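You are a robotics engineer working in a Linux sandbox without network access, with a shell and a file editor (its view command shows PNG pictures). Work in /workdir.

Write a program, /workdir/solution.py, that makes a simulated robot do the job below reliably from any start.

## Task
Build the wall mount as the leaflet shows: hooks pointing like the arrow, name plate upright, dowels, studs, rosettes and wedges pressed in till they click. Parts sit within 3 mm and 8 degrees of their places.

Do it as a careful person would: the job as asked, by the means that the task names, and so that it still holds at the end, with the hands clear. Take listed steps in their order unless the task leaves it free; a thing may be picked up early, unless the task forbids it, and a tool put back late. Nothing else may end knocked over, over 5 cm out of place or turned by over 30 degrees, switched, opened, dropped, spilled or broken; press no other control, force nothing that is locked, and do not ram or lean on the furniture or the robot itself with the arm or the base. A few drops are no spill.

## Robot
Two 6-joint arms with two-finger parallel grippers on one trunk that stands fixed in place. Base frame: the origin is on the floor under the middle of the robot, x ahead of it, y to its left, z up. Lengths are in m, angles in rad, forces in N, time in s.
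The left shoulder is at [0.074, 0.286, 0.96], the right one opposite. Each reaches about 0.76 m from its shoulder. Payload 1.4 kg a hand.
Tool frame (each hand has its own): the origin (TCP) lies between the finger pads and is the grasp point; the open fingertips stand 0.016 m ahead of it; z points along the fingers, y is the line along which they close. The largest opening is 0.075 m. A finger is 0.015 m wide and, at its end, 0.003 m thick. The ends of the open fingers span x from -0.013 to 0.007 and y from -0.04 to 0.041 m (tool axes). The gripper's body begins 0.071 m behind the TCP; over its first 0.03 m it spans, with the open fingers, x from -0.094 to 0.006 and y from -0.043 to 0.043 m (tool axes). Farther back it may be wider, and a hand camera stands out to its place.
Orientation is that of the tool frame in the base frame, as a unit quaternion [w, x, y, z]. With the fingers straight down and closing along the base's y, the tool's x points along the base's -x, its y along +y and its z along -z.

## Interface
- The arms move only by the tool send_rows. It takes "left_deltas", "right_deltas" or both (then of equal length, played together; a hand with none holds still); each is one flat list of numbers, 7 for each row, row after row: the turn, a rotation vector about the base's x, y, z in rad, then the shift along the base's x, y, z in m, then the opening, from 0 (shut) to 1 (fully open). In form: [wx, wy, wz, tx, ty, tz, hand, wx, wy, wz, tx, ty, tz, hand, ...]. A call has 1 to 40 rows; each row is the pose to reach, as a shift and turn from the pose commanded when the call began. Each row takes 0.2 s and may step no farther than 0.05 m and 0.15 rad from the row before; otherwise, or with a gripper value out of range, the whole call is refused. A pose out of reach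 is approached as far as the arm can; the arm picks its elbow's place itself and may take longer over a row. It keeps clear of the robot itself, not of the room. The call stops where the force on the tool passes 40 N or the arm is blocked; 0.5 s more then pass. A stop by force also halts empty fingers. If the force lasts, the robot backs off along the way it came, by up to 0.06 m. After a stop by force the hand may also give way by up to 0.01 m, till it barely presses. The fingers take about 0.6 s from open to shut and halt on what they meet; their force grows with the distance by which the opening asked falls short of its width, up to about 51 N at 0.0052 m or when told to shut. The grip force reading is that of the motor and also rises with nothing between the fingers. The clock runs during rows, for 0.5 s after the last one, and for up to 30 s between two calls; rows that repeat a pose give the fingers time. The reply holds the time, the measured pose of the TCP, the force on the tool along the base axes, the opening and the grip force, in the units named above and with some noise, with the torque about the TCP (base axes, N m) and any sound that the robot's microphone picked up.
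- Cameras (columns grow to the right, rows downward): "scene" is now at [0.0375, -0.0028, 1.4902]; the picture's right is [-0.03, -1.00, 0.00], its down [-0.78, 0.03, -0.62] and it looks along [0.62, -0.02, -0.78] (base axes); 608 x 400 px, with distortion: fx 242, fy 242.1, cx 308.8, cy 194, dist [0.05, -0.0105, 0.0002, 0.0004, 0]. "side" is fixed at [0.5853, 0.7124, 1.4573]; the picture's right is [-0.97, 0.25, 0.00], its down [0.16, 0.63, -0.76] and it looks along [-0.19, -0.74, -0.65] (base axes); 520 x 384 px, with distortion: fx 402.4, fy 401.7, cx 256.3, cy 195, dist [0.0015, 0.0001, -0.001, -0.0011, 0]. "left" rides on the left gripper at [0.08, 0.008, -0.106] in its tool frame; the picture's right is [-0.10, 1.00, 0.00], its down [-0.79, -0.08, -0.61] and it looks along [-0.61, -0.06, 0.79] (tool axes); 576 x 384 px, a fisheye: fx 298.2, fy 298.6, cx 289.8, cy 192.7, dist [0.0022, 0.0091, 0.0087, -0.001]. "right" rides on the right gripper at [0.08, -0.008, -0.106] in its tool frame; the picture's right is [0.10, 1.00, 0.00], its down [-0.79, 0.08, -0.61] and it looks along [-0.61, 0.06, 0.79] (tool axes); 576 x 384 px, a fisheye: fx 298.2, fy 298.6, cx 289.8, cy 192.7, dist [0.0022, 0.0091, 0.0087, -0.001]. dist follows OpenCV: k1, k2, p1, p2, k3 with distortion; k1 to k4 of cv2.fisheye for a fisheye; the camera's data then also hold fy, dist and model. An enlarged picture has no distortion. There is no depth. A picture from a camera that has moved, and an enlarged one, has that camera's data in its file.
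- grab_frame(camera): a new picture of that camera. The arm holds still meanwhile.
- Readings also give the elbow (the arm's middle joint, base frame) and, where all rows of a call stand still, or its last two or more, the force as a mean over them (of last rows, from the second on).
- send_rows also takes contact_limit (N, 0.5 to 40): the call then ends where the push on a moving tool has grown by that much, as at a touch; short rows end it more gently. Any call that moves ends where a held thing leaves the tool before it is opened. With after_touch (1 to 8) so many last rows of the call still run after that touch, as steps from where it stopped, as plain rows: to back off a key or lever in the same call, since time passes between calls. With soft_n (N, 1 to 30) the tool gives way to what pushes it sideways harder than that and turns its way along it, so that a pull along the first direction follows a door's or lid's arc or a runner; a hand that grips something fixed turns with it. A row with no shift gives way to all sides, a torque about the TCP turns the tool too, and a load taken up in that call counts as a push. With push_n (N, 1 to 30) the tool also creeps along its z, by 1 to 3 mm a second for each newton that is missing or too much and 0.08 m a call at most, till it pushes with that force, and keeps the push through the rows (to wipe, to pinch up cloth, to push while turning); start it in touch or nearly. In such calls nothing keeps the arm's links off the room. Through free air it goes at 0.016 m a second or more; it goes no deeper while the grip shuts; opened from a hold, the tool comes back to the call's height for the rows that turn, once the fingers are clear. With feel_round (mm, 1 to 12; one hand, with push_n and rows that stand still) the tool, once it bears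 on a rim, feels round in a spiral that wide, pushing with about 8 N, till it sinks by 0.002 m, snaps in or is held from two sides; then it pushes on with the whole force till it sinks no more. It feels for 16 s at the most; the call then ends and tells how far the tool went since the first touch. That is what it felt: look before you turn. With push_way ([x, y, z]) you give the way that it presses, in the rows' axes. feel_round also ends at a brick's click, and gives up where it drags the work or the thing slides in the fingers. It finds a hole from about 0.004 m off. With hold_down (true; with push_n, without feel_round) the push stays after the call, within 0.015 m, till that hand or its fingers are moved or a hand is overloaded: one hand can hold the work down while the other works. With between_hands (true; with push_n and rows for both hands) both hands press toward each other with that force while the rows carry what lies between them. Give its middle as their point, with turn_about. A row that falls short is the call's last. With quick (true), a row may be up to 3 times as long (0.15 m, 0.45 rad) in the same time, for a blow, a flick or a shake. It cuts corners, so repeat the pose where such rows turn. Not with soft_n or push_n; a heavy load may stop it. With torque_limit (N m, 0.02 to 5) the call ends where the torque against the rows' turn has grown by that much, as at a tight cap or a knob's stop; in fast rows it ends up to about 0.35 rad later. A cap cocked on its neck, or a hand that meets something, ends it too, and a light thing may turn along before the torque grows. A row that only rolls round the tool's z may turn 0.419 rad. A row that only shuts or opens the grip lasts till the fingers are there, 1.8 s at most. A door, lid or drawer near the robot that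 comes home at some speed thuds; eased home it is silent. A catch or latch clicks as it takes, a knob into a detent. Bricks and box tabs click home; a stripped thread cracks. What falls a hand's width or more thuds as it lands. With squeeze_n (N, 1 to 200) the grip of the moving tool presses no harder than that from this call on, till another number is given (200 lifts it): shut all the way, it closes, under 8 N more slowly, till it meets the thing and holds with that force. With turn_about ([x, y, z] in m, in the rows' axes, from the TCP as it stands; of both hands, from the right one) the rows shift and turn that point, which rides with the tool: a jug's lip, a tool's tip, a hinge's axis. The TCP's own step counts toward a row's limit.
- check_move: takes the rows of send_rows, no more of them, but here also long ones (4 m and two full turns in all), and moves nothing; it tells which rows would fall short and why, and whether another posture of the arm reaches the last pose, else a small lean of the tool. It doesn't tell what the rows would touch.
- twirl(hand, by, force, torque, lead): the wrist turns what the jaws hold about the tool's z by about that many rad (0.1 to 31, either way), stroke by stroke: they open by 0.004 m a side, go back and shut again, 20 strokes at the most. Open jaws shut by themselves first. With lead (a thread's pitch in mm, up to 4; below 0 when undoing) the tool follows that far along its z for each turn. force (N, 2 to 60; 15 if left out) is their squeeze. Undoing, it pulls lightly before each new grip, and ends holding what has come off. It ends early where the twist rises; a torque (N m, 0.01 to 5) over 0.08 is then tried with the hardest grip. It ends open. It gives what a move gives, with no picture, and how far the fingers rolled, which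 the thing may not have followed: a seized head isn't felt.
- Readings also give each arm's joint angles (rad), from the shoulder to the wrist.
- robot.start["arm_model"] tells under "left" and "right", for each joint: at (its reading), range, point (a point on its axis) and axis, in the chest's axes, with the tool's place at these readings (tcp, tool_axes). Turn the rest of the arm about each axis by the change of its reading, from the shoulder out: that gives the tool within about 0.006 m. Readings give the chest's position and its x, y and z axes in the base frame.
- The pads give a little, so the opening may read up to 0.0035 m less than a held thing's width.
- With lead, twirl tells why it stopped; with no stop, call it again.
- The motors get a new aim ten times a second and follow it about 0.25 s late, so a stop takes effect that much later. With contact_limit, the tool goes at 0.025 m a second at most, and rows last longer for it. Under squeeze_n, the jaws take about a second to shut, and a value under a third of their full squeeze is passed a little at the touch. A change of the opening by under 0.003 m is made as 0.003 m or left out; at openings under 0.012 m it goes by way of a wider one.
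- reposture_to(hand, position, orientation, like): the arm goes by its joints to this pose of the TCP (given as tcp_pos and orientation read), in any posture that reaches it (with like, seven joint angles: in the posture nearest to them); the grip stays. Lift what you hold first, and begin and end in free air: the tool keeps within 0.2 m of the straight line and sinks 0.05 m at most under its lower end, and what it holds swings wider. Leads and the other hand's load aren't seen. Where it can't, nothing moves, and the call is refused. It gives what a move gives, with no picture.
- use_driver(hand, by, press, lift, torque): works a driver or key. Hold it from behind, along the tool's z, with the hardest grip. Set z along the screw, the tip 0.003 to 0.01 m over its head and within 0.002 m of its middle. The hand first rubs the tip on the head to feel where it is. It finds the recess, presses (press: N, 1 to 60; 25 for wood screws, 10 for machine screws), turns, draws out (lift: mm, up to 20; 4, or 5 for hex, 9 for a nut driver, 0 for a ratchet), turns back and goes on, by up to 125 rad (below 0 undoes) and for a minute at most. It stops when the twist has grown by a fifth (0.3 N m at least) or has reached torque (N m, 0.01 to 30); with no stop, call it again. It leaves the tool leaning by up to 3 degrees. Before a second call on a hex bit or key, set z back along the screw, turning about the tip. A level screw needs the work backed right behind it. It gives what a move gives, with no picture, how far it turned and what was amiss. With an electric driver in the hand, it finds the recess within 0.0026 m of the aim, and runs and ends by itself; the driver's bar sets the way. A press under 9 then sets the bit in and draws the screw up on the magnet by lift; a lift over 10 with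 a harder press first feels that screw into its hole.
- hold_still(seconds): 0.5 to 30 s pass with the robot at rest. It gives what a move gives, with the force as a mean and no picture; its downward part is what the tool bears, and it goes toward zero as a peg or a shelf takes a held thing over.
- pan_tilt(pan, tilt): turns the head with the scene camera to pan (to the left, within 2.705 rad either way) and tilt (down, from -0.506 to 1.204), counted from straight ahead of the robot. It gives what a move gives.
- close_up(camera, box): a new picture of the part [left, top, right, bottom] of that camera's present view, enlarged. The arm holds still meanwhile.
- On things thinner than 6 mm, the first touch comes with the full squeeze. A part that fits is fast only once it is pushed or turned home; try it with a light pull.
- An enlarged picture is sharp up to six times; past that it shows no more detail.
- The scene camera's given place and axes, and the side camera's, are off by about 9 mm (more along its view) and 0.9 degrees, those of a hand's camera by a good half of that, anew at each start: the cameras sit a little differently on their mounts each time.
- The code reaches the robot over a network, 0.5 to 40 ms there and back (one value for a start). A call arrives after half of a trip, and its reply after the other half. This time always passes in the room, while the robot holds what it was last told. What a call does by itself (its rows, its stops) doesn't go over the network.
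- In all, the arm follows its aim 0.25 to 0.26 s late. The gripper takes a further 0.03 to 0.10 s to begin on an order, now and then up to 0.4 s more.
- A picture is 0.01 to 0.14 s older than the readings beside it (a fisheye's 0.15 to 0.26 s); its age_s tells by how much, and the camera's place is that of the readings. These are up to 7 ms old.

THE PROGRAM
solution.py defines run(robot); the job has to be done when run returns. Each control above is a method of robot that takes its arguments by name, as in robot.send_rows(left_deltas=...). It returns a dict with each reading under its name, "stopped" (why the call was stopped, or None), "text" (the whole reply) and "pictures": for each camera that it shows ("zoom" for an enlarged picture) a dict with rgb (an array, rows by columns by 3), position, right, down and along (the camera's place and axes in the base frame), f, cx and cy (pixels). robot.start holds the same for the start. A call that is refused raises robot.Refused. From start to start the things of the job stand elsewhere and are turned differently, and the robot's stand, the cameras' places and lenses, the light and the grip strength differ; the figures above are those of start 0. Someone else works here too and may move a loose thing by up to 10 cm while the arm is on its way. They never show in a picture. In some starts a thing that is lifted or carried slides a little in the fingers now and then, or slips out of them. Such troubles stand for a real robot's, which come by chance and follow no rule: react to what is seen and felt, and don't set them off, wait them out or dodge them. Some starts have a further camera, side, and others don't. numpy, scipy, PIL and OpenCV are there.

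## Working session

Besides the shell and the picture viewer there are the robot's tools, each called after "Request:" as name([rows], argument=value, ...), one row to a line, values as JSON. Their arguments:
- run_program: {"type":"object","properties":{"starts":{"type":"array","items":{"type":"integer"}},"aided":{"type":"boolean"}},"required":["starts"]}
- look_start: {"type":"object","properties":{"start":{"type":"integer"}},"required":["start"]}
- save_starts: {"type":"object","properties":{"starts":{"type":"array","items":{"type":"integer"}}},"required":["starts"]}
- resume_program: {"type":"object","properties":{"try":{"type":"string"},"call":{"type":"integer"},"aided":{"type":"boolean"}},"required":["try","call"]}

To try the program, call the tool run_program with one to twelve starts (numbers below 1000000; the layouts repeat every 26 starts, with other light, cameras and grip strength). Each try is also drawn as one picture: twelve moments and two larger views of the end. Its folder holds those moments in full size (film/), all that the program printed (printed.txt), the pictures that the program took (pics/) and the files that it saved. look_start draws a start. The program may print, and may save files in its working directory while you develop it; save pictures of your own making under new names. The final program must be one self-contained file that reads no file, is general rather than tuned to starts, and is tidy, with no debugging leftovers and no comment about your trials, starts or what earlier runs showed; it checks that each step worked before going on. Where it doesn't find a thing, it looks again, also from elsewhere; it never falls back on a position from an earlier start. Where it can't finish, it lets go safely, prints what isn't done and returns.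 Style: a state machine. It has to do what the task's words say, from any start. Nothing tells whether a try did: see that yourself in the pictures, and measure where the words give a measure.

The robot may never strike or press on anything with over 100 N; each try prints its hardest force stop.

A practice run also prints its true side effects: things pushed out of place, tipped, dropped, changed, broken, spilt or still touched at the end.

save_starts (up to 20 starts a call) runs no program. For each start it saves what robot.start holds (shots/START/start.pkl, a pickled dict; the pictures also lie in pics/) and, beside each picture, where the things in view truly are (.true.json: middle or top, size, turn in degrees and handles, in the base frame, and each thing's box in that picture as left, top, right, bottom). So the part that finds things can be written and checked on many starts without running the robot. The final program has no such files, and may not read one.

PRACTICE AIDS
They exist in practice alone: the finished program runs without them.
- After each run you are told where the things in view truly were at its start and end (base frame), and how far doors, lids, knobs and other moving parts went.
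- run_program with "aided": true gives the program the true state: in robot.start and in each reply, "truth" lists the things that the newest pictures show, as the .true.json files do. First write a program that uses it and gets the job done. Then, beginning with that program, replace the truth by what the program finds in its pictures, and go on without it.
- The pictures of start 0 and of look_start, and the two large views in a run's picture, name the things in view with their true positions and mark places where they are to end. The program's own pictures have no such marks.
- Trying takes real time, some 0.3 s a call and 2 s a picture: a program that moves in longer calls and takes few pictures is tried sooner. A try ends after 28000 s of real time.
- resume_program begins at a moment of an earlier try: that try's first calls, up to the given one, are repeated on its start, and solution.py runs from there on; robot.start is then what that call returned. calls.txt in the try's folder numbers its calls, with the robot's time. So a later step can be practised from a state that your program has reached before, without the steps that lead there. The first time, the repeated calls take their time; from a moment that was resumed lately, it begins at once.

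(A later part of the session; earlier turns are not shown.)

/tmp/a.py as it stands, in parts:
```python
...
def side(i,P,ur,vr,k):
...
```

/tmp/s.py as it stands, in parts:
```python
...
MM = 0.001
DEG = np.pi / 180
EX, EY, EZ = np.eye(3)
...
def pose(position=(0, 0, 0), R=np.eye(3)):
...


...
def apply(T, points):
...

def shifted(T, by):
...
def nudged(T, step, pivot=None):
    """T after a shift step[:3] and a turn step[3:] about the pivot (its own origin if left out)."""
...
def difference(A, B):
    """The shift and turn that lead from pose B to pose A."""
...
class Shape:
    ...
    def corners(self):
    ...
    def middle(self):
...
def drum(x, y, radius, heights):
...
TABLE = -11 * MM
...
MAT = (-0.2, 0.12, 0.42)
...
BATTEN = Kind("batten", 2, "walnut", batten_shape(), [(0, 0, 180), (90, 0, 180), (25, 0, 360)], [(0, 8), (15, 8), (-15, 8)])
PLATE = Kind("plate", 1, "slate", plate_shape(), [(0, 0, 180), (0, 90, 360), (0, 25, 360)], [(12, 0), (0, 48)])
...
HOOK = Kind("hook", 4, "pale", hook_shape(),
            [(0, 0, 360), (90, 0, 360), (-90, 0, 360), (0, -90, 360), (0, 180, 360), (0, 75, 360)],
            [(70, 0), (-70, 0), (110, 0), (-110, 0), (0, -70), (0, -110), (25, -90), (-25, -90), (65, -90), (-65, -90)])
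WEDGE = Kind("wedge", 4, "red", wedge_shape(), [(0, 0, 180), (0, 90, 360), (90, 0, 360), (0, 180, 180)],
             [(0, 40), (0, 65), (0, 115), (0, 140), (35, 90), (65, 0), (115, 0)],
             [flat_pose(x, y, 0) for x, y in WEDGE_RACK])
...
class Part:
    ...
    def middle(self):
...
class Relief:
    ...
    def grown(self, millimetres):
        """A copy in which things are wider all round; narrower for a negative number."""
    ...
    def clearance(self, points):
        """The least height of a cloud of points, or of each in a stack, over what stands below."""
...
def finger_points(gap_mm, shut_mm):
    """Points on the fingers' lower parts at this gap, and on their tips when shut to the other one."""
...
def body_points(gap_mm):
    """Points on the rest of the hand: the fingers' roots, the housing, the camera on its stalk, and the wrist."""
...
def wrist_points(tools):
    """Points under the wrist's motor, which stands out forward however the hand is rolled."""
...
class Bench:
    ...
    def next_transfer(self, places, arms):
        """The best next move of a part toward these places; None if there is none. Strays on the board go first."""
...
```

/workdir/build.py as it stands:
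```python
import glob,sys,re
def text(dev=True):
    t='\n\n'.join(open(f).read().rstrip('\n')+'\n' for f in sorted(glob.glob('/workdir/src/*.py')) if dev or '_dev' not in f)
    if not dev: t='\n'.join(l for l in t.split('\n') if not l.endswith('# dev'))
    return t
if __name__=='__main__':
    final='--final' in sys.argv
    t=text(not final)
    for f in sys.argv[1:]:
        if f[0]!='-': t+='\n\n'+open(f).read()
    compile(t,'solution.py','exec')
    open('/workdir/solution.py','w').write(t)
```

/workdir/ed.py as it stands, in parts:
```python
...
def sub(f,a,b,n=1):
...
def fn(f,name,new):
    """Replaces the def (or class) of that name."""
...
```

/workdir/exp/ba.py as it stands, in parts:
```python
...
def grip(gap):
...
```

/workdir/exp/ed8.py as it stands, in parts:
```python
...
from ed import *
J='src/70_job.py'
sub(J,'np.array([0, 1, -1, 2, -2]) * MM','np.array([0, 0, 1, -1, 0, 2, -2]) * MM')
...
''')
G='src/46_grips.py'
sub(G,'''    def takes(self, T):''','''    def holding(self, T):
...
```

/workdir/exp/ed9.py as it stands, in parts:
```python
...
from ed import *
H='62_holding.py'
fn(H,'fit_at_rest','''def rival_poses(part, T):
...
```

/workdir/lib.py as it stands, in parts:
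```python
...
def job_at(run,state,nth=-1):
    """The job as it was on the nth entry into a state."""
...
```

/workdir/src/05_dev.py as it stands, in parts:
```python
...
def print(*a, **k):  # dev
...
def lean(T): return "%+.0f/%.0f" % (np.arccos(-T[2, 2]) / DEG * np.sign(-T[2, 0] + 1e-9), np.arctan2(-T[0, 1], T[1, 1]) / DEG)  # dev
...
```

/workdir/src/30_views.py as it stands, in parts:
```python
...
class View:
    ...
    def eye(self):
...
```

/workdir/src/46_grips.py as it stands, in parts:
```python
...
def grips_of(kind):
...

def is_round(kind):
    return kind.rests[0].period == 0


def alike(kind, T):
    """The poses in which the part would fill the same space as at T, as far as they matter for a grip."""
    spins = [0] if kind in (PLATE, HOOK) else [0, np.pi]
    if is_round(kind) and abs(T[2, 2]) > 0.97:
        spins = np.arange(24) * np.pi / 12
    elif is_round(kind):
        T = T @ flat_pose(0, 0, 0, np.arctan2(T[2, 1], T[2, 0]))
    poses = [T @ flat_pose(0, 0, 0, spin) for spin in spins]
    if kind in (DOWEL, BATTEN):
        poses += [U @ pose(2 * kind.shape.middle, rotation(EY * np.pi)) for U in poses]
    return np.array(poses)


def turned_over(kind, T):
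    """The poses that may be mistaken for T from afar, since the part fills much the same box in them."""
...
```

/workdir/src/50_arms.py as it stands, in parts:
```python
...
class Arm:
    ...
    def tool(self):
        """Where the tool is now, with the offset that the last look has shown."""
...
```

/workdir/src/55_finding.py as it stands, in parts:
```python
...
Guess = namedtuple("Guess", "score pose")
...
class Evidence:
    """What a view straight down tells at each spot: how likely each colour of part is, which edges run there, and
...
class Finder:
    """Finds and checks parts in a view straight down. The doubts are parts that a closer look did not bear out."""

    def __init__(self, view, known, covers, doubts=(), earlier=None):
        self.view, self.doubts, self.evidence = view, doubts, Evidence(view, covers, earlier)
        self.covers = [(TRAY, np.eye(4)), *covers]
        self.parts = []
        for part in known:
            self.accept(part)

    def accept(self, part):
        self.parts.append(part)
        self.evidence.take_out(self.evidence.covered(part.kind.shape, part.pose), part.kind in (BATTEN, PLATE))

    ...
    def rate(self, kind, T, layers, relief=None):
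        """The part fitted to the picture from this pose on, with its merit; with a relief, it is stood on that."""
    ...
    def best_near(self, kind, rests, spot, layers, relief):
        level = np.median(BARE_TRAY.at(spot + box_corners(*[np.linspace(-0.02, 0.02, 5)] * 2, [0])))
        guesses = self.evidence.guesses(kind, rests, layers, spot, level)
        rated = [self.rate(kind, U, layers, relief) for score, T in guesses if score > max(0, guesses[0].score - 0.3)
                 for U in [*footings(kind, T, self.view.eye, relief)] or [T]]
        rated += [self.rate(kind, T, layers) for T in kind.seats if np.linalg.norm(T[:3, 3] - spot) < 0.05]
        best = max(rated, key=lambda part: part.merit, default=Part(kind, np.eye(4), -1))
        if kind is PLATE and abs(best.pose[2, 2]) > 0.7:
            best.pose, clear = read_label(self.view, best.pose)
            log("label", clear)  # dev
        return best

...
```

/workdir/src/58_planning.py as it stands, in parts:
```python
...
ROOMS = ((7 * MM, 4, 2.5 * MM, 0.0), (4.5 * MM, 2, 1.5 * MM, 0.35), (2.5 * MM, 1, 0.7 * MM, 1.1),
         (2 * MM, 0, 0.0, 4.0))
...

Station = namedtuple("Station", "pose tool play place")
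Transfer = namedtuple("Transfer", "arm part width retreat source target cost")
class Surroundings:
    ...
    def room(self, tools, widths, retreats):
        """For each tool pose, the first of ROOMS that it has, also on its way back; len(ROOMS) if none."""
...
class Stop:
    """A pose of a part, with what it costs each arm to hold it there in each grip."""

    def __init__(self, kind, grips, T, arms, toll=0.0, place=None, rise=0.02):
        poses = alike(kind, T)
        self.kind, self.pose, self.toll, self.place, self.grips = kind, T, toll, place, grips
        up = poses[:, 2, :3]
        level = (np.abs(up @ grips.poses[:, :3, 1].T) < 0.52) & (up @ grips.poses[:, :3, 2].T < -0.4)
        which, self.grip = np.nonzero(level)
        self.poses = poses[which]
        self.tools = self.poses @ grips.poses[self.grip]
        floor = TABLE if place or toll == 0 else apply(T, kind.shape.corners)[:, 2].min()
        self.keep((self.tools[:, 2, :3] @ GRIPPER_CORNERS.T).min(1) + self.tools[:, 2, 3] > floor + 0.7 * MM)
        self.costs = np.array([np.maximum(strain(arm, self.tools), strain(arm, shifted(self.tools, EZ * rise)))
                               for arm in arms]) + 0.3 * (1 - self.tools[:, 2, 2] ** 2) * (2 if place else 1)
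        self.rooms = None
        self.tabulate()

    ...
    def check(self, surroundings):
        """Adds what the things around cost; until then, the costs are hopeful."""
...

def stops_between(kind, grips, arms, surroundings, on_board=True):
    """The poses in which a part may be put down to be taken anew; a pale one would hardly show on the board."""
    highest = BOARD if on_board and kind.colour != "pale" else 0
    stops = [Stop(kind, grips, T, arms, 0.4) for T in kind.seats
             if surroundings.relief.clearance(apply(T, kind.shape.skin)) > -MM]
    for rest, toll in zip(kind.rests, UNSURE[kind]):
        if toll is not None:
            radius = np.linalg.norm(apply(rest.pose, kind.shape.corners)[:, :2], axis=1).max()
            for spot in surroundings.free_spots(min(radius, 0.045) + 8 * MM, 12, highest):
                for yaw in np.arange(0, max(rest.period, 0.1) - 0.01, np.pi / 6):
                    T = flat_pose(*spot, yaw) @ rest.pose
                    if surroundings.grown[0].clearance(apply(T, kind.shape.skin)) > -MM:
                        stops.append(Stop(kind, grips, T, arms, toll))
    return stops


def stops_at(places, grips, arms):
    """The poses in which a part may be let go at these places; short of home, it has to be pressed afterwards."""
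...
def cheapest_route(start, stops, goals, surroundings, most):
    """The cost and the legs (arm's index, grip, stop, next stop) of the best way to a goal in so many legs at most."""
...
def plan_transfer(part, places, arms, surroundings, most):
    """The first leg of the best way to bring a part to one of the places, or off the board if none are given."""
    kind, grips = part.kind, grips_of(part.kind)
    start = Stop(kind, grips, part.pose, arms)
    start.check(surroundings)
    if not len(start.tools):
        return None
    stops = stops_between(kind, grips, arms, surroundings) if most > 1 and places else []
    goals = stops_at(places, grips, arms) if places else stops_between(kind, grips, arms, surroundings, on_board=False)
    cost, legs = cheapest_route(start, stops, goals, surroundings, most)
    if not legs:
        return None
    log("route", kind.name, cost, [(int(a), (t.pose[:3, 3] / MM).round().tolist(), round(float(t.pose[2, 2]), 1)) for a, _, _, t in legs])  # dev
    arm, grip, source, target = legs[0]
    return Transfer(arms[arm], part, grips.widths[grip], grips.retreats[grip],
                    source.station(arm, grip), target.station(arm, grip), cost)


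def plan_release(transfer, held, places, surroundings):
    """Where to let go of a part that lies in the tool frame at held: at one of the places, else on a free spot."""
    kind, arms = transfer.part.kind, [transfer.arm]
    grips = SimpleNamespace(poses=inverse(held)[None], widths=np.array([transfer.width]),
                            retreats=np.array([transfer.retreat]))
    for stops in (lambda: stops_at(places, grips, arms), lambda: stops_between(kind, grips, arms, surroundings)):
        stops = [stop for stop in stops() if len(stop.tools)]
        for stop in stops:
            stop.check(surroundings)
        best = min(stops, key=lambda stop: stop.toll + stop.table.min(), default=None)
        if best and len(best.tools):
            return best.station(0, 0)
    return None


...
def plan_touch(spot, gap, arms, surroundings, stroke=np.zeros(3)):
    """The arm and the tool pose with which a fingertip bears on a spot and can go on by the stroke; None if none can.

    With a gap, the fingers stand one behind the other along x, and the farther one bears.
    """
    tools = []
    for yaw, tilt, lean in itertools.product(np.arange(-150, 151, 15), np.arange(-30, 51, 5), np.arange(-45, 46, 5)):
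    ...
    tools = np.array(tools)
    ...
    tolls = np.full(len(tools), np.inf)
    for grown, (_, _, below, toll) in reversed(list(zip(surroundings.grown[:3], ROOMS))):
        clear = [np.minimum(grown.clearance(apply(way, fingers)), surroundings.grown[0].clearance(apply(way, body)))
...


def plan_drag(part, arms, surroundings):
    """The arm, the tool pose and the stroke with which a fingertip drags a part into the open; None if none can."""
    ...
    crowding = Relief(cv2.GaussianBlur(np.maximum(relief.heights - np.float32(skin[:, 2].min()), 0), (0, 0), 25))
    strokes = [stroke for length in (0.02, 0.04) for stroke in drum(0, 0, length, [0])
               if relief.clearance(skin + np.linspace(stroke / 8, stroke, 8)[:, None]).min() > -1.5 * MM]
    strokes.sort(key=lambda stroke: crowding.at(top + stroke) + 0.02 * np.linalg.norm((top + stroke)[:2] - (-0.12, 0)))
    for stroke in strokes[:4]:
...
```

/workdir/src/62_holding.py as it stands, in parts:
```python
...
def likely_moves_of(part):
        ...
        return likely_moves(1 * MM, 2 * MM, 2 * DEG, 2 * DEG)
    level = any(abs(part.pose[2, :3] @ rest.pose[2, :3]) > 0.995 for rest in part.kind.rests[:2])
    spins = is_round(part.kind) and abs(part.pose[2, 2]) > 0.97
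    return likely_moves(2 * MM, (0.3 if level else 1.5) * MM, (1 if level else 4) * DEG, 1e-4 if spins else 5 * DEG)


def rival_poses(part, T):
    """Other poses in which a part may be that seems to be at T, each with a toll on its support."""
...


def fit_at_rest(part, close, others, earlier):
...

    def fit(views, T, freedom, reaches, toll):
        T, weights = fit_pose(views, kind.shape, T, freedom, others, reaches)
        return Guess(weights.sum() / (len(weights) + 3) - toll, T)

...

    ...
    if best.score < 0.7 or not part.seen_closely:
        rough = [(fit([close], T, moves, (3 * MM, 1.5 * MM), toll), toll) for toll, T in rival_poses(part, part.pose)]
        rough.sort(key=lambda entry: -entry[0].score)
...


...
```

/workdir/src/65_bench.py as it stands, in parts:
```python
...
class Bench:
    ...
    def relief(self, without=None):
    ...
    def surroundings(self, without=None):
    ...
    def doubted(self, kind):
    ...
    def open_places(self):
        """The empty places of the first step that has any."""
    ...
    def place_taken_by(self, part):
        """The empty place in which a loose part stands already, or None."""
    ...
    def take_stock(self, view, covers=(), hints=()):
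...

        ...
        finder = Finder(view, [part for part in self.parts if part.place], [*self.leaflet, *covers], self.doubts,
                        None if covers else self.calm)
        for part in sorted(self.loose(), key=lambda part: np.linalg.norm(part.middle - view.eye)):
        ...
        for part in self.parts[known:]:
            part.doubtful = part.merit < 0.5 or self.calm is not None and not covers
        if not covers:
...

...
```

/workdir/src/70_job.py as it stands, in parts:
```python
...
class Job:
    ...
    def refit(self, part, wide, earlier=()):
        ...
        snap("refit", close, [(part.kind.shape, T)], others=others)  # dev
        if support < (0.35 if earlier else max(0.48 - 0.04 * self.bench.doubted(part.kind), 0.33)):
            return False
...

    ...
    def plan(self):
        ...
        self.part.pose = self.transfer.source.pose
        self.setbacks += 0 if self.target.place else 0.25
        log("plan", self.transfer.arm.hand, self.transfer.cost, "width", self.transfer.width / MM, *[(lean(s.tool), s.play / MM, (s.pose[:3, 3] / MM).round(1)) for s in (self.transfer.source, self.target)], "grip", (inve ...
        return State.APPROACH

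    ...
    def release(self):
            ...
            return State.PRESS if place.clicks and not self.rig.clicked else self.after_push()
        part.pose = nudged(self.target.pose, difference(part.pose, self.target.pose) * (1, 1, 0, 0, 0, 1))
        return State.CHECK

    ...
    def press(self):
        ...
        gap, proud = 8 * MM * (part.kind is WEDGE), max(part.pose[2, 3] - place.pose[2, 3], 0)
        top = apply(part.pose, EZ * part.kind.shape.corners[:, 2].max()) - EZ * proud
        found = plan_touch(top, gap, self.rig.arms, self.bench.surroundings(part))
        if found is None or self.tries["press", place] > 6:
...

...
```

View /workdir/v/a.png

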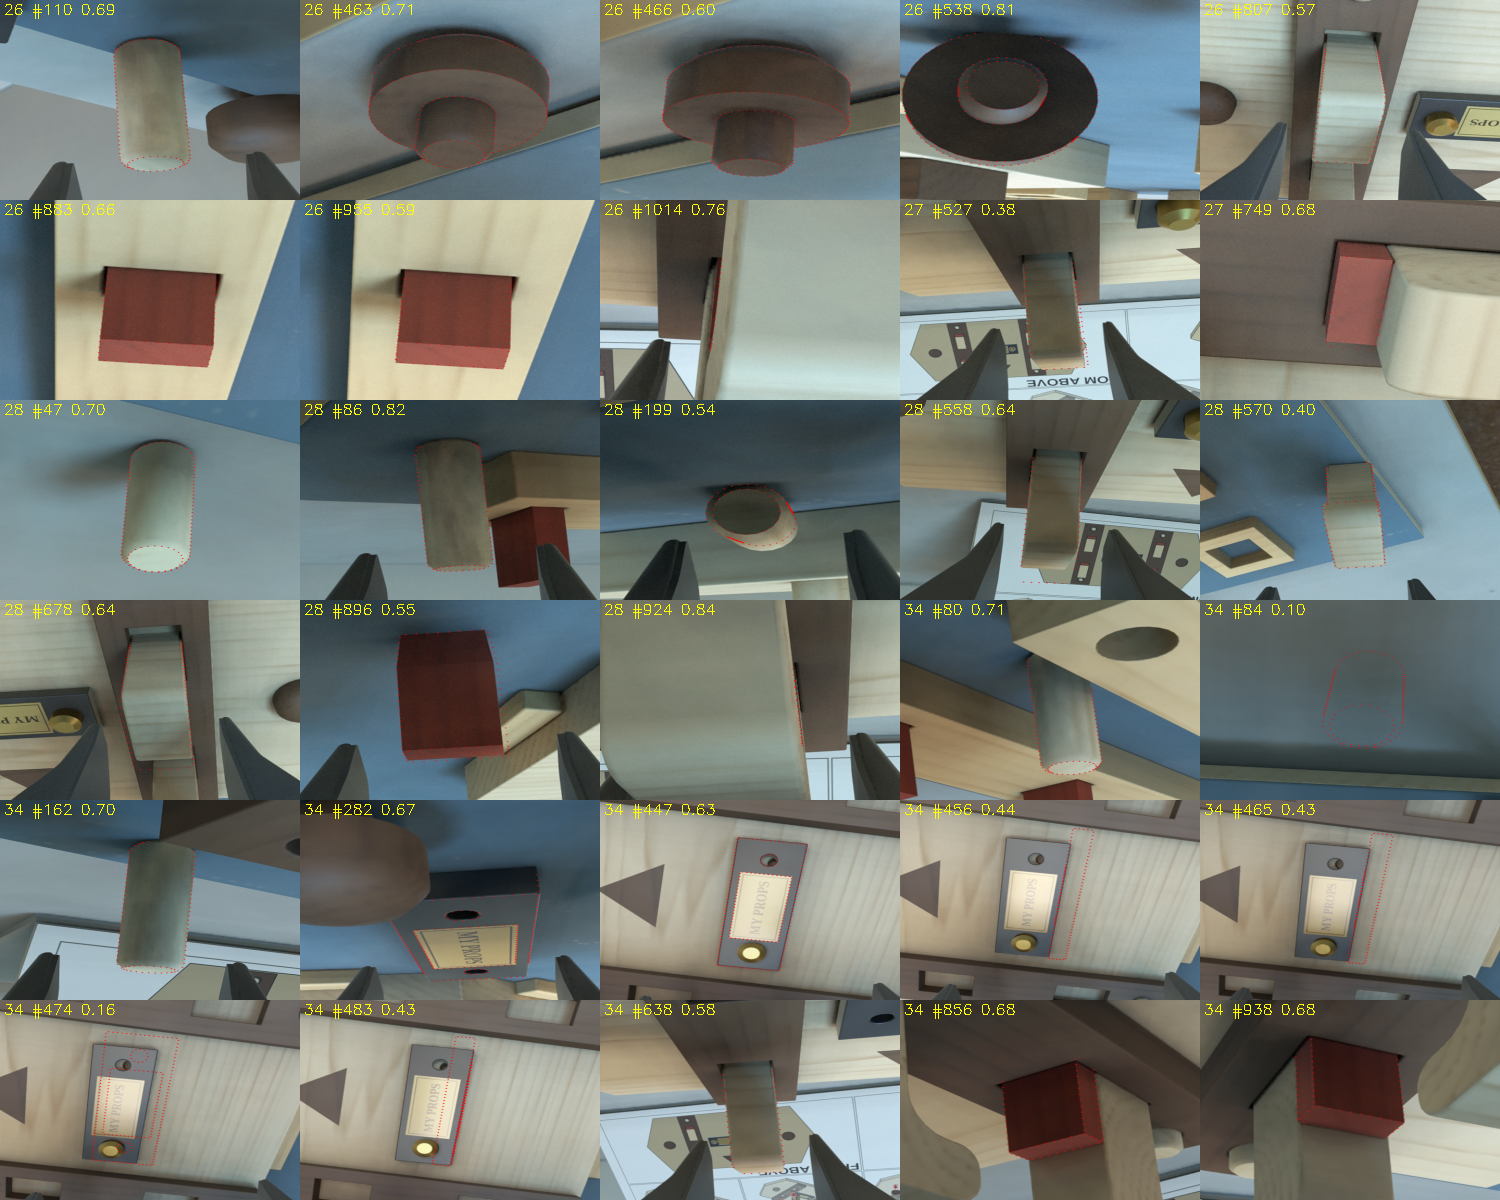

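```bash
cd /workdir && cat > exp/ed10.py <<'EOF'
import sys; sys.path.insert(0,'/workdir')
from ed import *
H='62_holding.py';J='70_job.py'
fn(H,'rival_poses','''def rival_poses(part):
    """Other poses in which a part may be that doesn't show well where it was seen, each with a toll on its support."""
    T, place = part.pose, part.place
    if place and place.clicks:
        return [(0.03, shifted(place.pose, EZ * up)) for up in np.arange(0, place.travel, 3 * MM)]
    near, far = drum(0, 0, 4 * MM, [0])[::4], drum(0, 0, 9 * MM, [0])[::2]
    rivals = [(0.05, shifted(T, by)) for by in (*near, *far)]
    rivals += [(0.05, nudged(T, np.r_[0, 0, 0, 0, 0, turn * DEG], part.middle)) for turn in (-7, 7)]
    if place:
        return [(-0.1, place.pose)] + rivals * (part.kind is not HOOK)
    return rivals + [(0.15 if part.seen_closely else 0.06, shifted(U, by))
                     for U in turned_over(part.kind, T) for by in (0, *near)]
''')
sub(H,'rival_poses(part, part.pose)','rival_poses(part)')
sub(H,'''        return Guess(weights.sum() / (len(weights) + 3) - toll, T)''','''        return Guess(weights.sum() / (len(weights) + 3) - toll, T)''')
sub(J,'''        if support < (0.35 if earlier else max(0.48 - 0.04 * self.bench.doubted(part.kind), 0.33)):''',
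'''        if support < (0.35 if earlier or part.place or part.kind is HOOK
                      else max(0.48 - 0.04 * self.bench.doubted(part.kind), 0.35)):''')
sub(J,'''        top = apply(part.pose, EZ * part.kind.shape.corners[:, 2].max()) - EZ * proud
''','''        top = apply(part.pose, EZ * part.kind.shape.corners[:, 2].max()) - (0.7 * MM * (part.kind is WEDGE), 0, proud)
''')
sub('58_planning.py','zip(surroundings.grown[:3], ROOMS)','zip(surroundings.grown, ROOMS)')
F='55_finding.py'
sub(F,'''    """Finds and checks parts in a view straight down. The doubts are parts that a closer look did not bear out."""

    def __init__(self, view, known, covers, doubts=(), earlier=None):
        self.view, self.doubts, self.evidence = view, doubts, Evidence(view, covers, earlier)
''','''    """Finds and checks parts in a view straight down. The doubts are parts that a closer look did not bear out;
    the places are those in which a part may be found besides its seats."""

    def __init__(self, view, known, covers, doubts=(), earlier=None, places=()):
        self.view, self.doubts, self.places, self.evidence = view, doubts, places, Evidence(view, covers, earlier)
''')
sub(F,'''        rated += [self.rate(kind, T, layers) for T in kind.seats if np.linalg.norm(T[:3, 3] - spot) < 0.05]
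''','''        seats = [*kind.seats, *(place.pose for place in self.places if place.kind is kind)]
        rated += [self.rate(kind, T, layers) for T in seats if np.linalg.norm(T[:3, 3] - spot) < 0.05]
''')
B='65_bench.py'
sub(B,'''                        None if covers else self.calm)''','''                        None if covers else self.calm, self.open_places())''')
sub(B,'''            part.doubtful = part.merit < 0.5 or self.calm is not None and not covers''','''            part.doubtful = bool(part.merit < 0.5 or self.calm is not None and not covers or self.place_taken_by(part))''')
EOF
python3 exp/ed10.py; ./py exp/refit2.py 016 | grep -E "hook|plate P"; cat > exp/t3.py <<'EOF'
from lib import *
job=job_at('016_start40','DRAG');b=job.bench;p=job.part
S=b.surroundings(p);relief=S.relief;skin=p.skin
print('clear',relief.clearance(skin),relief.grown(-1).clearance(skin))
for length in (.02,.04):
    print([round(float(relief.clearance(skin+np.linspace(s/8,s,8)[:,None]).min()/MM),1) for s in drum(0,0,length,[0])])
st=Stop(p.kind,grips_of(p.kind),p.pose,job.rig.arms);print('reachable',len(st.tools))
for T in st.tools[::6]:
    w=32;print(lean(T),(T[:3,3]/MM).round(),(T[:3,2]).round(2),'wrist %.1f fingers %.1f body %.1f'%(S.grown[0].clearance(wrist_points(T[None]))[0]/MM,S.grown[3].clearance(apply(T,finger_points(36,32)))/MM,S.grown[3].clearance(apply(T,body_points(36)))/MM))
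EOF
./py exp/t3.py
```

```text
26 807 CHECK hook P old 0.56 new 0.57 [3.4 1.1 -2.4 | 0.6 -1.6 -0.1] [-34.5 -74.9  17.4] [0. 0. 1.]
27 527 CHECK hook P old 0.35 new 0.38 [0.9 0.5 -0.2 | -0.1 -0.2 2.4] [ 46.3 -75.6  18.8] [0. 0. 1.]
28 570 APPROACH hook  old 0.53 new 0.40 [-0.0 0.0 0.1 | 0.0 -0.2 0.5] [-188.9  357.9   -0.1] [-0.  0.  1.]
28 678 CHECK hook P old 0.47 new 0.63 [-0.3 0.2 -1.4 | 0.2 -0.1 -0.3] [-36.3  74.7  18.5] [0. 0. 1.]
34 447 CHECK plate P old 0.14 new 0.80 [-2.5 -0.0 2.2 | -0.5 0.4 -3.2] [ 1.6  0.4 19.3] [-0. -0.  1.]
34 638 CHECK hook P old 0.52 new 0.58 [-1.2 -0.0 -0.0 | -0.0 -0.5 -0.4] [ 43.5 -75.5  19.4] [-0.  0.  1.]
71 748 CHECK hook P old 0.55 new 0.70 [0.5 0.0 -2.6 | 0.4 1.3 0.7] [-36.5  75.5  17.9] [-0.  0.  1.]
71 774 APPROACH hook  old 0.59 new 0.56 [0.8 -1.3 -0.6 | 0.1 -0.1 0.4] [ 63.7 390.5   0.1] [-0.  0.  1.]
clear -0.0025912826367863843 -0.0023174084662328474
[-12.9, -12.0, -10.3, -22.2, -29.0, -30.1, -27.0, -18.9, -2.3, -2.3, -2.3, -2.3, -2.6, -6.5, -9.5, -12.0]
[-26.5, -24.7, -20.4, -22.2, -29.0, -30.1, -27.0, -19.4, -2.3, -2.3, -2.3, -2.3, -2.6, -10.1, -21.0, -25.3]
reachable 126
-27/90 [-215.  -77.   10.] [ 0.45 -0.01 -0.89] wrist 127.0 fingers -2.9 body -65.5
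+36/90 [-216.  -76.   12.] [ 0.41  0.41 -0.81] wrist 154.6 fingers -1.6 body -65.8
+28/90 [-216.  -75.   11.] [ 0.45  0.16 -0.88] wrist 49.8 fingers -2.8 body -62.2
-27/90 [-216.  -73.   11.] [ 0.45 -0.01 -0.89] wrist 130.2 fingers -2.0 body -64.7
-29/90 [-215.  -71.   10.] [ 0.45 -0.18 -0.88] wrist 116.2 fingers -2.9 body -66.1
+27/90 [-215.  -88.   10.] [ 0.45  0.08 -0.89] wrist 48.0 fingers -2.9 body -66.8
+46/90 [-216.  -95.   12.] [ 0.35  0.64 -0.69] wrist 135.7 fingers -1.7 body -63.6
+30/90 [-216.  -96.   11.] [ 0.44  0.25 -0.86] wrist 50.0 fingers -2.5 body -64.7
+27/90 [-216.  -90.   11.] [ 0.45  0.08 -0.89] wrist 48.8 fingers -2.2 body -66.0
-28/90 [-215.  -88.   11.] [ 0.45 -0.1  -0.89] wrist 130.6 fingers -2.3 body -63.4
-34/90 [-216.  -88.   12.] [ 0.43 -0.35 -0.83] wrist 109.8 fingers -1.1 body -65.8
+47/-90 [-216.  -69.   11.] [ 0.35 -0.65 -0.68] wrist 111.8 fingers -1.9 body -65.6
+31/-90 [-216.  -68.   11.] [ 0.44 -0.27 -0.86] wrist 49.5 fingers -2.8 body -63.0
+28/-90 [-216.  -74.   11.] [ 0.45 -0.1  -0.89] wrist 49.2 fingers -2.5 body -65.6
-27/-90 [-215.  -76.   11.] [ 0.45  0.08 -0.89] wrist 151.6 fingers -2.4 body -65.4
-33/-90 [-216.  -76.   12.] [ 0.43  0.33 -0.84] wrist 121.0 fingers -1.2 body -65.4
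+56/-90 [-215.  -83.   11.] [ 0.29 -0.77 -0.56] wrist 103.2 fingers -1.7 body -64.8
+34/-90 [-216.  -89.   13.] [ 0.43 -0.35 -0.83] wrist 48.8 fingers -1.4 body -64.4
+28/-90 [-216.  -92.   13.] [ 0.45 -0.1  -0.89] wrist 50.9 fingers -0.8 body -63.9
-27/-90 [-216.  -95.   12.] [ 0.45  0.08 -0.89] wrist 152.9 fingers -1.0 body -63.3
-30/-90 [-216.  -97.   11.] [ 0.44  0.25 -0.86] wrist 128.4 fingers -2.2 body -63.4
```

```bash
cd /workdir && cat > exp/ed11.py <<'EOF'
import sys; sys.path.insert(0,'/workdir')
from ed import *
P='58_planning.py';G='46_grips.py'
sub(G,'''def is_round(kind):''','''def askew(grips):
    """These grips with the fingers leaning to either side, so that the pads hold a flat part by two of its edges."""
    turns = [nudged(np.eye(4), np.r_[0, 0, 0, EX * angle * DEG], EZ * 0.012) for angle in (-12, 12)]
    return SimpleNamespace(poses=np.vstack([grips.poses @ turn for turn in turns]), widths=np.tile(grips.widths + MM, 2),
                           weakness=np.tile(grips.weakness + 1, 2), retreats=np.tile(grips.retreats, 2))


def is_round(kind):''')
sub(P,'''    kind, grips = part.kind, grips_of(part.kind)
    start = Stop(kind, grips, part.pose, arms)
    start.check(surroundings)
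    if not len(start.tools):
        return None
''','''    kind, sunk = part.kind, -surroundings.relief.grown(-1).clearance(part.skin)
    for grips in [grips_of(kind)] + [askew(grips_of(kind))] * (kind in (BATTEN, PLATE)):
        start = Stop(kind, grips, shifted(part.pose, EZ * sunk * (MM < sunk < 3.5 * MM)), arms)
        start.check(surroundings)
        if len(start.tools):
            break
    else:
        return None
''')
sub(P,'''    strokes = [stroke for length in (0.02, 0.04) for stroke in drum(0, 0, length, [0])
               if relief.clearance(skin + np.linspace(stroke / 8, stroke, 8)[:, None]).min() > -1.5 * MM]
''','''    least = min(relief.clearance(skin), 0) - 1.5 * MM
    strokes = [stroke for length in (0.02, 0.04) for stroke in drum(0, 0, length, [0])
               if relief.clearance(skin + np.linspace(stroke / 8, stroke, 8)[:, None]).min() > least
               and part.middle[0] + stroke[0] > min(MAT[0], part.middle[0] - MM)]
''')
EOF
python3 exp/ed11.py; cat > exp/t3.py <<'EOF'
from lib import *
job=job_at('016_start40','DRAG');b=job.bench;p=job.part
t=b.next_transfer(b.open_places(),job.rig.arms)
print(t and (t.arm.hand,t.cost,t.width,[(lean(s.tool),s.play,(s.pose[:3,3]/MM).round(1),s.tool[:3,2].round(2)) for s in (t.source,t.target)]))
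S=b.surroundings(p)
st=Stop(p.kind,askew(grips_of(p.kind)),shifted(p.pose,EZ*.0023),job.rig.arms);print(len(st.tools));print(np.bincount(S.room(st.tools,st.grips.widths[st.grip],st.grips.retreats[st.grip])))
print(plan_drag(p,job.rig.arms,S))
EOF
./py exp/t3.py
```

```text
None
461
[  6  19  10  95 331]
(<lib.Arm object at 0x7f5db8344590>, array([[-0.9962,  0.    , -0.0872, -0.208 ],
       [ 0.    ,  1.    ,  0.    , -0.0808],
       [ 0.0872,  0.    , -0.9962,  0.0204],
       [ 0.    ,  0.    ,  0.    ,  1.    ]]), array([-0.  , -0.02,  0.  ]))
```

```bash
cd /workdir && cat > exp/ed12.py <<'EOF'
import sys; sys.path.insert(0,'/workdir')
from ed import *
P='58_planning.py';G='46_grips.py'
fn(G,'askew','''def also_askew(grips):
    """These grips, and the same with the fingers leaning to either side: the pads then hold a flat part by two edges."""
    turns = [nudged(np.eye(4), np.r_[0, 0, 0, EX * angle * DEG], EZ * 0.012) for angle in (0, -12, 12)]
    return SimpleNamespace(poses=np.vstack([grips.poses @ turn for turn in turns]), retreats=np.tile(grips.retreats, 3),
                           widths=np.add.outer((0, MM, MM), grips.widths).ravel(),
                           weakness=np.add.outer((0, 1.5, 1.5), grips.weakness).ravel())
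''')
sub(P,'''    kind, sunk = part.kind, -surroundings.relief.grown(-1).clearance(part.skin)
    for grips in [grips_of(kind)] + [askew(grips_of(kind))] * (kind in (BATTEN, PLATE)):
        start = Stop(kind, grips, shifted(part.pose, EZ * sunk * (MM < sunk < 3.5 * MM)), arms)
        start.check(surroundings)
        if len(start.tools):
            break
    else:
        return None
''','''    kind, grips, sunk = part.kind, grips_of(part.kind), -surroundings.relief.grown(-1).clearance(part.skin)
    if kind in (BATTEN, PLATE) and 0.3 < abs(part.pose[2, 2]) < 0.97:
        grips = also_askew(grips)
    start = Stop(kind, grips, shifted(part.pose, EZ * sunk * (MM < sunk < 3.5 * MM)), arms)
    start.check(surroundings)
    if not len(start.tools):
        return None
''')
EOF
python3 exp/ed12.py; sed -i 's/askew(grips_of/also_askew(grips_of/' exp/t3.py; cat >> exp/t3.py <<'EOF'
st.check(S)
for k in np.argsort(st.costs.min(0))[:12]: print(st.costs[:,k].round(2),st.rooms[k],st.grip[k],lean(st.tools[k]),st.tools[k][:3,2].round(2),st.grips.weakness[st.grip[k]].round(2))
EOF
./py exp/t3.py
```

```text
None
775
[  6  19  10  95 645]
(<lib.Arm object at 0x7f2266dd8590>, array([[-0.9962,  0.    , -0.0872, -0.208 ],
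       [ 0.    ,  1.    ,  0.    , -0.0808],
       [ 0.0872,  0.    , -0.9962,  0.0204],
       [ 0.    ,  0.    ,  0.    ,  1.    ]]), array([-0.  , -0.02,  0.  ]))
[0.05  inf] 0 7761 -23/-86 [ 0.23  0.32 -0.92] 1.5
[0.05  inf] 0 8481 -23/-86 [ 0.23  0.32 -0.92] 1.5
[ inf 0.05] 0 4161 -25/86 [ 0.23 -0.34 -0.91] 1.5
[0.11  inf] 0 7766 -27/-85 [ 0.22  0.4  -0.89] 1.5
[0.19  inf] 0 8486 -27/-85 [ 0.22  0.4  -0.89] 1.5
[0.39  inf] 1 7396 -20/-87 [ 0.24  0.24 -0.94] 1.5
[0.39  inf] 1 8477 -20/-87 [ 0.24  0.24 -0.94] 1.5
[0.39  inf] 1 7757 -20/-87 [ 0.24  0.24 -0.94] 1.5
[0.39  inf] 1 8116 -20/-87 [ 0.24  0.24 -0.94] 1.5
[ inf 0.39] 1 4157 -21/87 [ 0.24 -0.26 -0.93] 1.5
[ inf 0.39] 1 3796 -21/87 [ 0.24 -0.26 -0.93] 1.5
[ inf 0.39] 1 3076 -21/87 [ 0.24 -0.26 -0.93] 1.5
```

```bash
cd /workdir && cat > exp/ed13.py <<'EOF'
import sys; sys.path.insert(0,'/workdir')
from ed import *
P='58_planning.py';J='70_job.py'
sub(P,'def __init__(self, kind, grips, T, arms, toll=0.0, place=None, rise=0.02):','def __init__(self, kind, grips, T, arms, toll=0.0, place=None, rise=0.02, floor=TABLE):')
sub(P,'''        floor = TABLE if place or toll == 0 else apply(T, kind.shape.corners)[:, 2].min()
''','')
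sub(P,'''def stops_between(kind, grips, arms, surroundings, on_board=True):
    """The poses in which a part may be put down to be taken anew; a pale one would hardly show on the board."""
''','''def stops_between(kind, grips, arms, surroundings, on_board=True, drop=0.0):
    """The poses in which a part may be let go, so far over the ground, to be taken anew; a pale one would hardly
    show on the board."""
''')
sub(P,'''    stops = [Stop(kind, grips, T, arms, 0.4) for T in kind.seats''','''    stops = [Stop(kind, grips, T, arms, 0.4, floor=T[2, 3]) for T in kind.seats''')
sub(P,'''                        stops.append(Stop(kind, grips, T, arms, toll))''','''                        stops.append(Stop(kind, grips, shifted(T, EZ * drop), arms, toll, floor=spot[2]))''')
sub(P,'''    cost, legs = cheapest_route(start, stops, goals, surroundings, most)
    if not legs:
        return None
''','''    cost, legs = cheapest_route(start, stops, goals, surroundings, most)
    if not legs and most > 1 and not lies_level(part):
        cost, legs = cheapest_route(start, [], stops_between(kind, grips, arms, surroundings, False, DROP_HEIGHT), surroundings, 1)
        cost += 9
    if not legs:
        return None
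''')
sub(P,'''    for stops in (lambda: stops_at(places, grips, arms), lambda: stops_between(kind, grips, arms, surroundings)):
        stops = [stop for stop in stops() if len(stop.tools)]
''','''    for drop in (None, 0.0, DROP_HEIGHT):
        stops = stops_at(places, grips, arms) if drop is None else stops_between(kind, grips, arms, surroundings, drop=drop)
        stops = [stop for stop in stops if len(stop.tools)]
''')
sub(P,'''Station = namedtuple''','''# A part is let go this far over the ground if the fingers reach below it.
DROP_HEIGHT = 6 * MM

Station = namedtuple''')
sub('46_grips.py','''def alike(kind, T):''','''def lies_level(part):
    """Whether a part stands on its foot or lies flat on a side."""
    return np.abs(part.pose[2, :3]).max() > 0.995 or is_round(part.kind) and abs(part.pose[2, 2]) < 0.1


def alike(kind, T):''')
sub('62_holding.py','''    level = any(abs(part.pose[2, :3] @ rest.pose[2, :3]) > 0.995 for rest in part.kind.rests[:2])
    spins = is_round(part.kind) and abs(part.pose[2, 2]) > 0.97
''','''    level = any(abs(part.pose[2, :3] @ rest.pose[2, :3]) > 0.995 for rest in part.kind.rests[:2])
    spins = is_round(part.kind) and abs(part.pose[2, 2]) > 0.97
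''')
sub(P,'''    if kind in (BATTEN, PLATE) and 0.3 < abs(part.pose[2, 2]) < 0.97:''','''    if kind in (BATTEN, PLATE) and not lies_level(part):''')
sub(J,'''        part.pose = nudged(self.target.pose, difference(part.pose, self.target.pose) * (1, 1, 0, 0, 0, 1))
''','''        fall = self.bench.relief(part).clearance(apply(self.target.pose, part.kind.shape.skin))
        part.pose = nudged(shifted(self.target.pose, -EZ * fall * (fall > 3 * MM)),
                           difference(part.pose, self.target.pose) * (1, 1, 0, 0, 0, 1))
''')
sub(J,'''        self.setbacks += 0 if self.target.place else 0.25
''','''        self.setbacks += 0 if self.target.place else 0.25 if self.transfer.cost < 9 else 1
''')
EOF
python3 exp/ed13.py; ./py exp/t3.py | head -3; cat exp/planall.sh; cat exp/plan.py
```

```text
route plate 11.794 [(0, [58.0, 242.0, 6.0], 1.0)]
('left', np.float32(11.794233), np.float64(0.033), [('-23/-86', 0.007, array([-207.1,  -82.3,   -3.3]), array([ 0.23,  0.32, -0.92])), ('-23/94', 0.007, array([ 58., 242.,   6.]), array([ 0.21, -0.33, -0.92]))])
775
cd /workdir; (./py exp/plan.py 0 1 2 3 4 5 6 7 8 9 > /tmp/a.txt & ./py exp/plan.py 10 11 12 13 14 15 16 17 18 19 > /tmp/b.txt; wait); python3 - <<'F'
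import re
for l in open('/tmp/a.txt').read().split('\n')+open('/tmp/b.txt').read().split('\n'):
    if not l or l[0]=='{': continue
    m=re.match(r'(.*?s \d+) (.*)',l)
    if l[0]==' ': print(l);continue
    it=m[2].split(' | ')
    print(m[1],' | '.join(x for x in it if x[0]!='w' and('FAIL' in x or float(x.split()[1])>(4.0 if '*' in x else 2.9) or '!' in x)))
F
from lib import *
import os
M=mosaics();K={k.name:k for k in KINDS}
if not os.environ.get('V'): log.__globals__['LOG'][0]=open('/dev/null','w')
t0=time.time();print({k.name:len(grips_of(k).poses) for k in KINDS},len(finger_points(20,12)),len(body_points(20)),len(GRIPPER_CORNERS),time.time()-t0)
def desc(T): 
    z=T[:3,2];return '%+.0f/%.0f'%(np.arccos(-z[2])/DEG*np.sign(-T[2,0]+1e-9),np.arctan2(-T[0,1],T[1,1])/DEG)
for s in map(int,sys.argv[1:]):
    t0=time.time();parts=[Part(K[n],T) for n,T in pickle.load(open(f'v/det{s}.pkl','rb'))];arms=[Arm(h) for h in HANDS]
    for a in arms: a.base=inverse(flat_pose(*M[s]['c']))
    fixed=BARE_TRAY.plus([(LEAFLET,find_leaflet(M[s]['wide']))]);fixed.fill(apply(a.base,box_corners((-.2,.172),(-.44,.44),[0])),.125);fixed.fill(box_corners((-1,1),(-1,WALL),[0]),1)
    out=[]
    for stage in STAGES:
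        for it in range(20):
            places=[p for p in stage if not any(q.place is p for q in parts)]
            if not places: break
            loose=[p for p in parts if p.kind is stage[0].kind and p.place is None];best=None
            for most in(1,4):
                P=[]
                for p in loose:
                    r=plan_transfer(p,places,arms,Surroundings(fixed.plus(shapes_of([q for q in parts if q is not p]))),most)
                    if r: P.append(r)
                    if r and r.cost<(2.1 if most==1 else 3.6): break
                best=min(P,key=lambda r:r.cost,default=None)
                if best and best.cost<3.6: break
            if best is None:
                for p in loose:
                    st=Stop(p.kind,grips_of(p.kind),p.pose,arms);a=np.isfinite(st.costs).sum(1);d0=[desc(T) for T in st.tools[::len(st.tools)//8+1]];st.check(Surroundings(fixed.plus(shapes_of([q for q in parts if q is not p]))))
                    print('  ',p.kind.name,(p.middle/MM).round(),p.pose[:3,2].round(2),round(yaw_of(p.pose)/DEG),a,np.isfinite(st.costs).sum(1),d0,[desc(T) for T in st.tools[::len(st.tools)//8+1]])
                out.append('%s:FAIL'%stage[0].kind.name);loose[0].pose=places[0].pose;loose[0].place=places[0];continue
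            pl=best.target.place
            out.append('%s%s%s %.1f %s>%s%s'%(best.part.kind.name[0],best.arm.hand[0].upper(),'' if pl else '*',best.cost,desc(best.source.tool),desc(best.target.tool),''.join('!' if q.play<3*MM else '' for q in(best.source,best.target))+('^%.0f'%((best.target.pose[2,3]-pl.pose[2,3])/MM) if pl and pl.kind in(WEDGE,ROSETTE) else '')))
            best.part.pose=pl.pose if pl else best.target.pose;best.part.place=pl
            if pl and pl.clicks and best.target.pose[2,3]>pl.pose[2,3]+1e-4:
                r=plan_touch(apply(pl.pose,EZ*pl.kind.shape.corners[:,2].max()),8*MM*(pl.kind is WEDGE),arms,Surroundings(fixed.plus(shapes_of([q for q in parts if q is not best.part]))))
                out[-1]+=' press '+(r[0].hand[0]+desc(r[1])+str(r[1][:3,2].round(2)) if r else 'NONE')
    print(s,M[s]['c'][:2].round(2),'%.0fs'%(time.time()-t0),len(out),' | '.join(out),flush=True)
```

```bash
cd /workdir && python3 build.py && ./py exp/smoke.py 012_start19 29 | tail -5; bash exp/planall.sh
```

```text
confirm hook [-121.0915  418.5231   35.0368] None False
    dowel [-1.0, -1.0]
== SURVEY dowel 16 s, cpu 17, 434 MB
  #53 t0 right 22  at [-334.3 -421.5  290.2] F [0, 0, 0] gap 26.0/0 
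     lag [0.0 0.0 0.0 | 0.0 0.0 0.0]
0 [ 0.54 -0.05] 10s 19 
1 [ 0.49 -0.  ] 16s 22 
2 [0.54 0.05] 17s 23 dR* 4.3 +0/-1>+0/-30
3 [ 0.49 -0.1 ] 18s 23 
4 [0.54 0.05] 13s 20 
5 [0.59 0.1 ] 17s 24 
6 [0.44 0.05] 28s 21 dR* 5.7 +20/3>+20/-0 | dR 3.1 +50/0>-40/165!
7 [ 0.54 -0.05] 22s 22 dR* 4.3 +1/-90>+0/90
8 [0.59 0.1 ] 16s 22 sR 3.0 +40/45>+40/30 press l+15/75[ 0.25 -0.07 -0.97]
9 [0.59 0.05] 18s 22 rL* 4.5 +30/-8>+30/-120
10 [0.54 0.05] 14s 21 
11 [ 0.54 -0.05] 14s 20 
12 [ 0.59 -0.1 ] 12s 20 
13 [ 0.54 -0.  ] 14s 21 
14 [0.49 0.05] 16s 22 pL 2.6 -35/-90>-25/90! | rR* 4.1 -5/-3>-5/-0
15 [ 0.49 -0.  ] 13s 21 
16 [0.44 0.1 ] 13s 20 
17 [0.49 0.05] 14s 21 
18 [0.44 0.05] 21s 23 
19 [ 0.54 -0.  ] 26s 20 dR* 6.8 +40/-27>+40/30!!
```

```bash
cd /workdir && cp solution.py exp/sol_018.py
free -m; du -sh runs; df -h /workdir | tail -1
```

```text
               total        used        free      shared  buff/cache   available
Mem:            3984         345        3504          13         372        3638
Swap:              0           0           0
3.2G	runs
/dev/vda        252G  5.2G   76G   7% /
```

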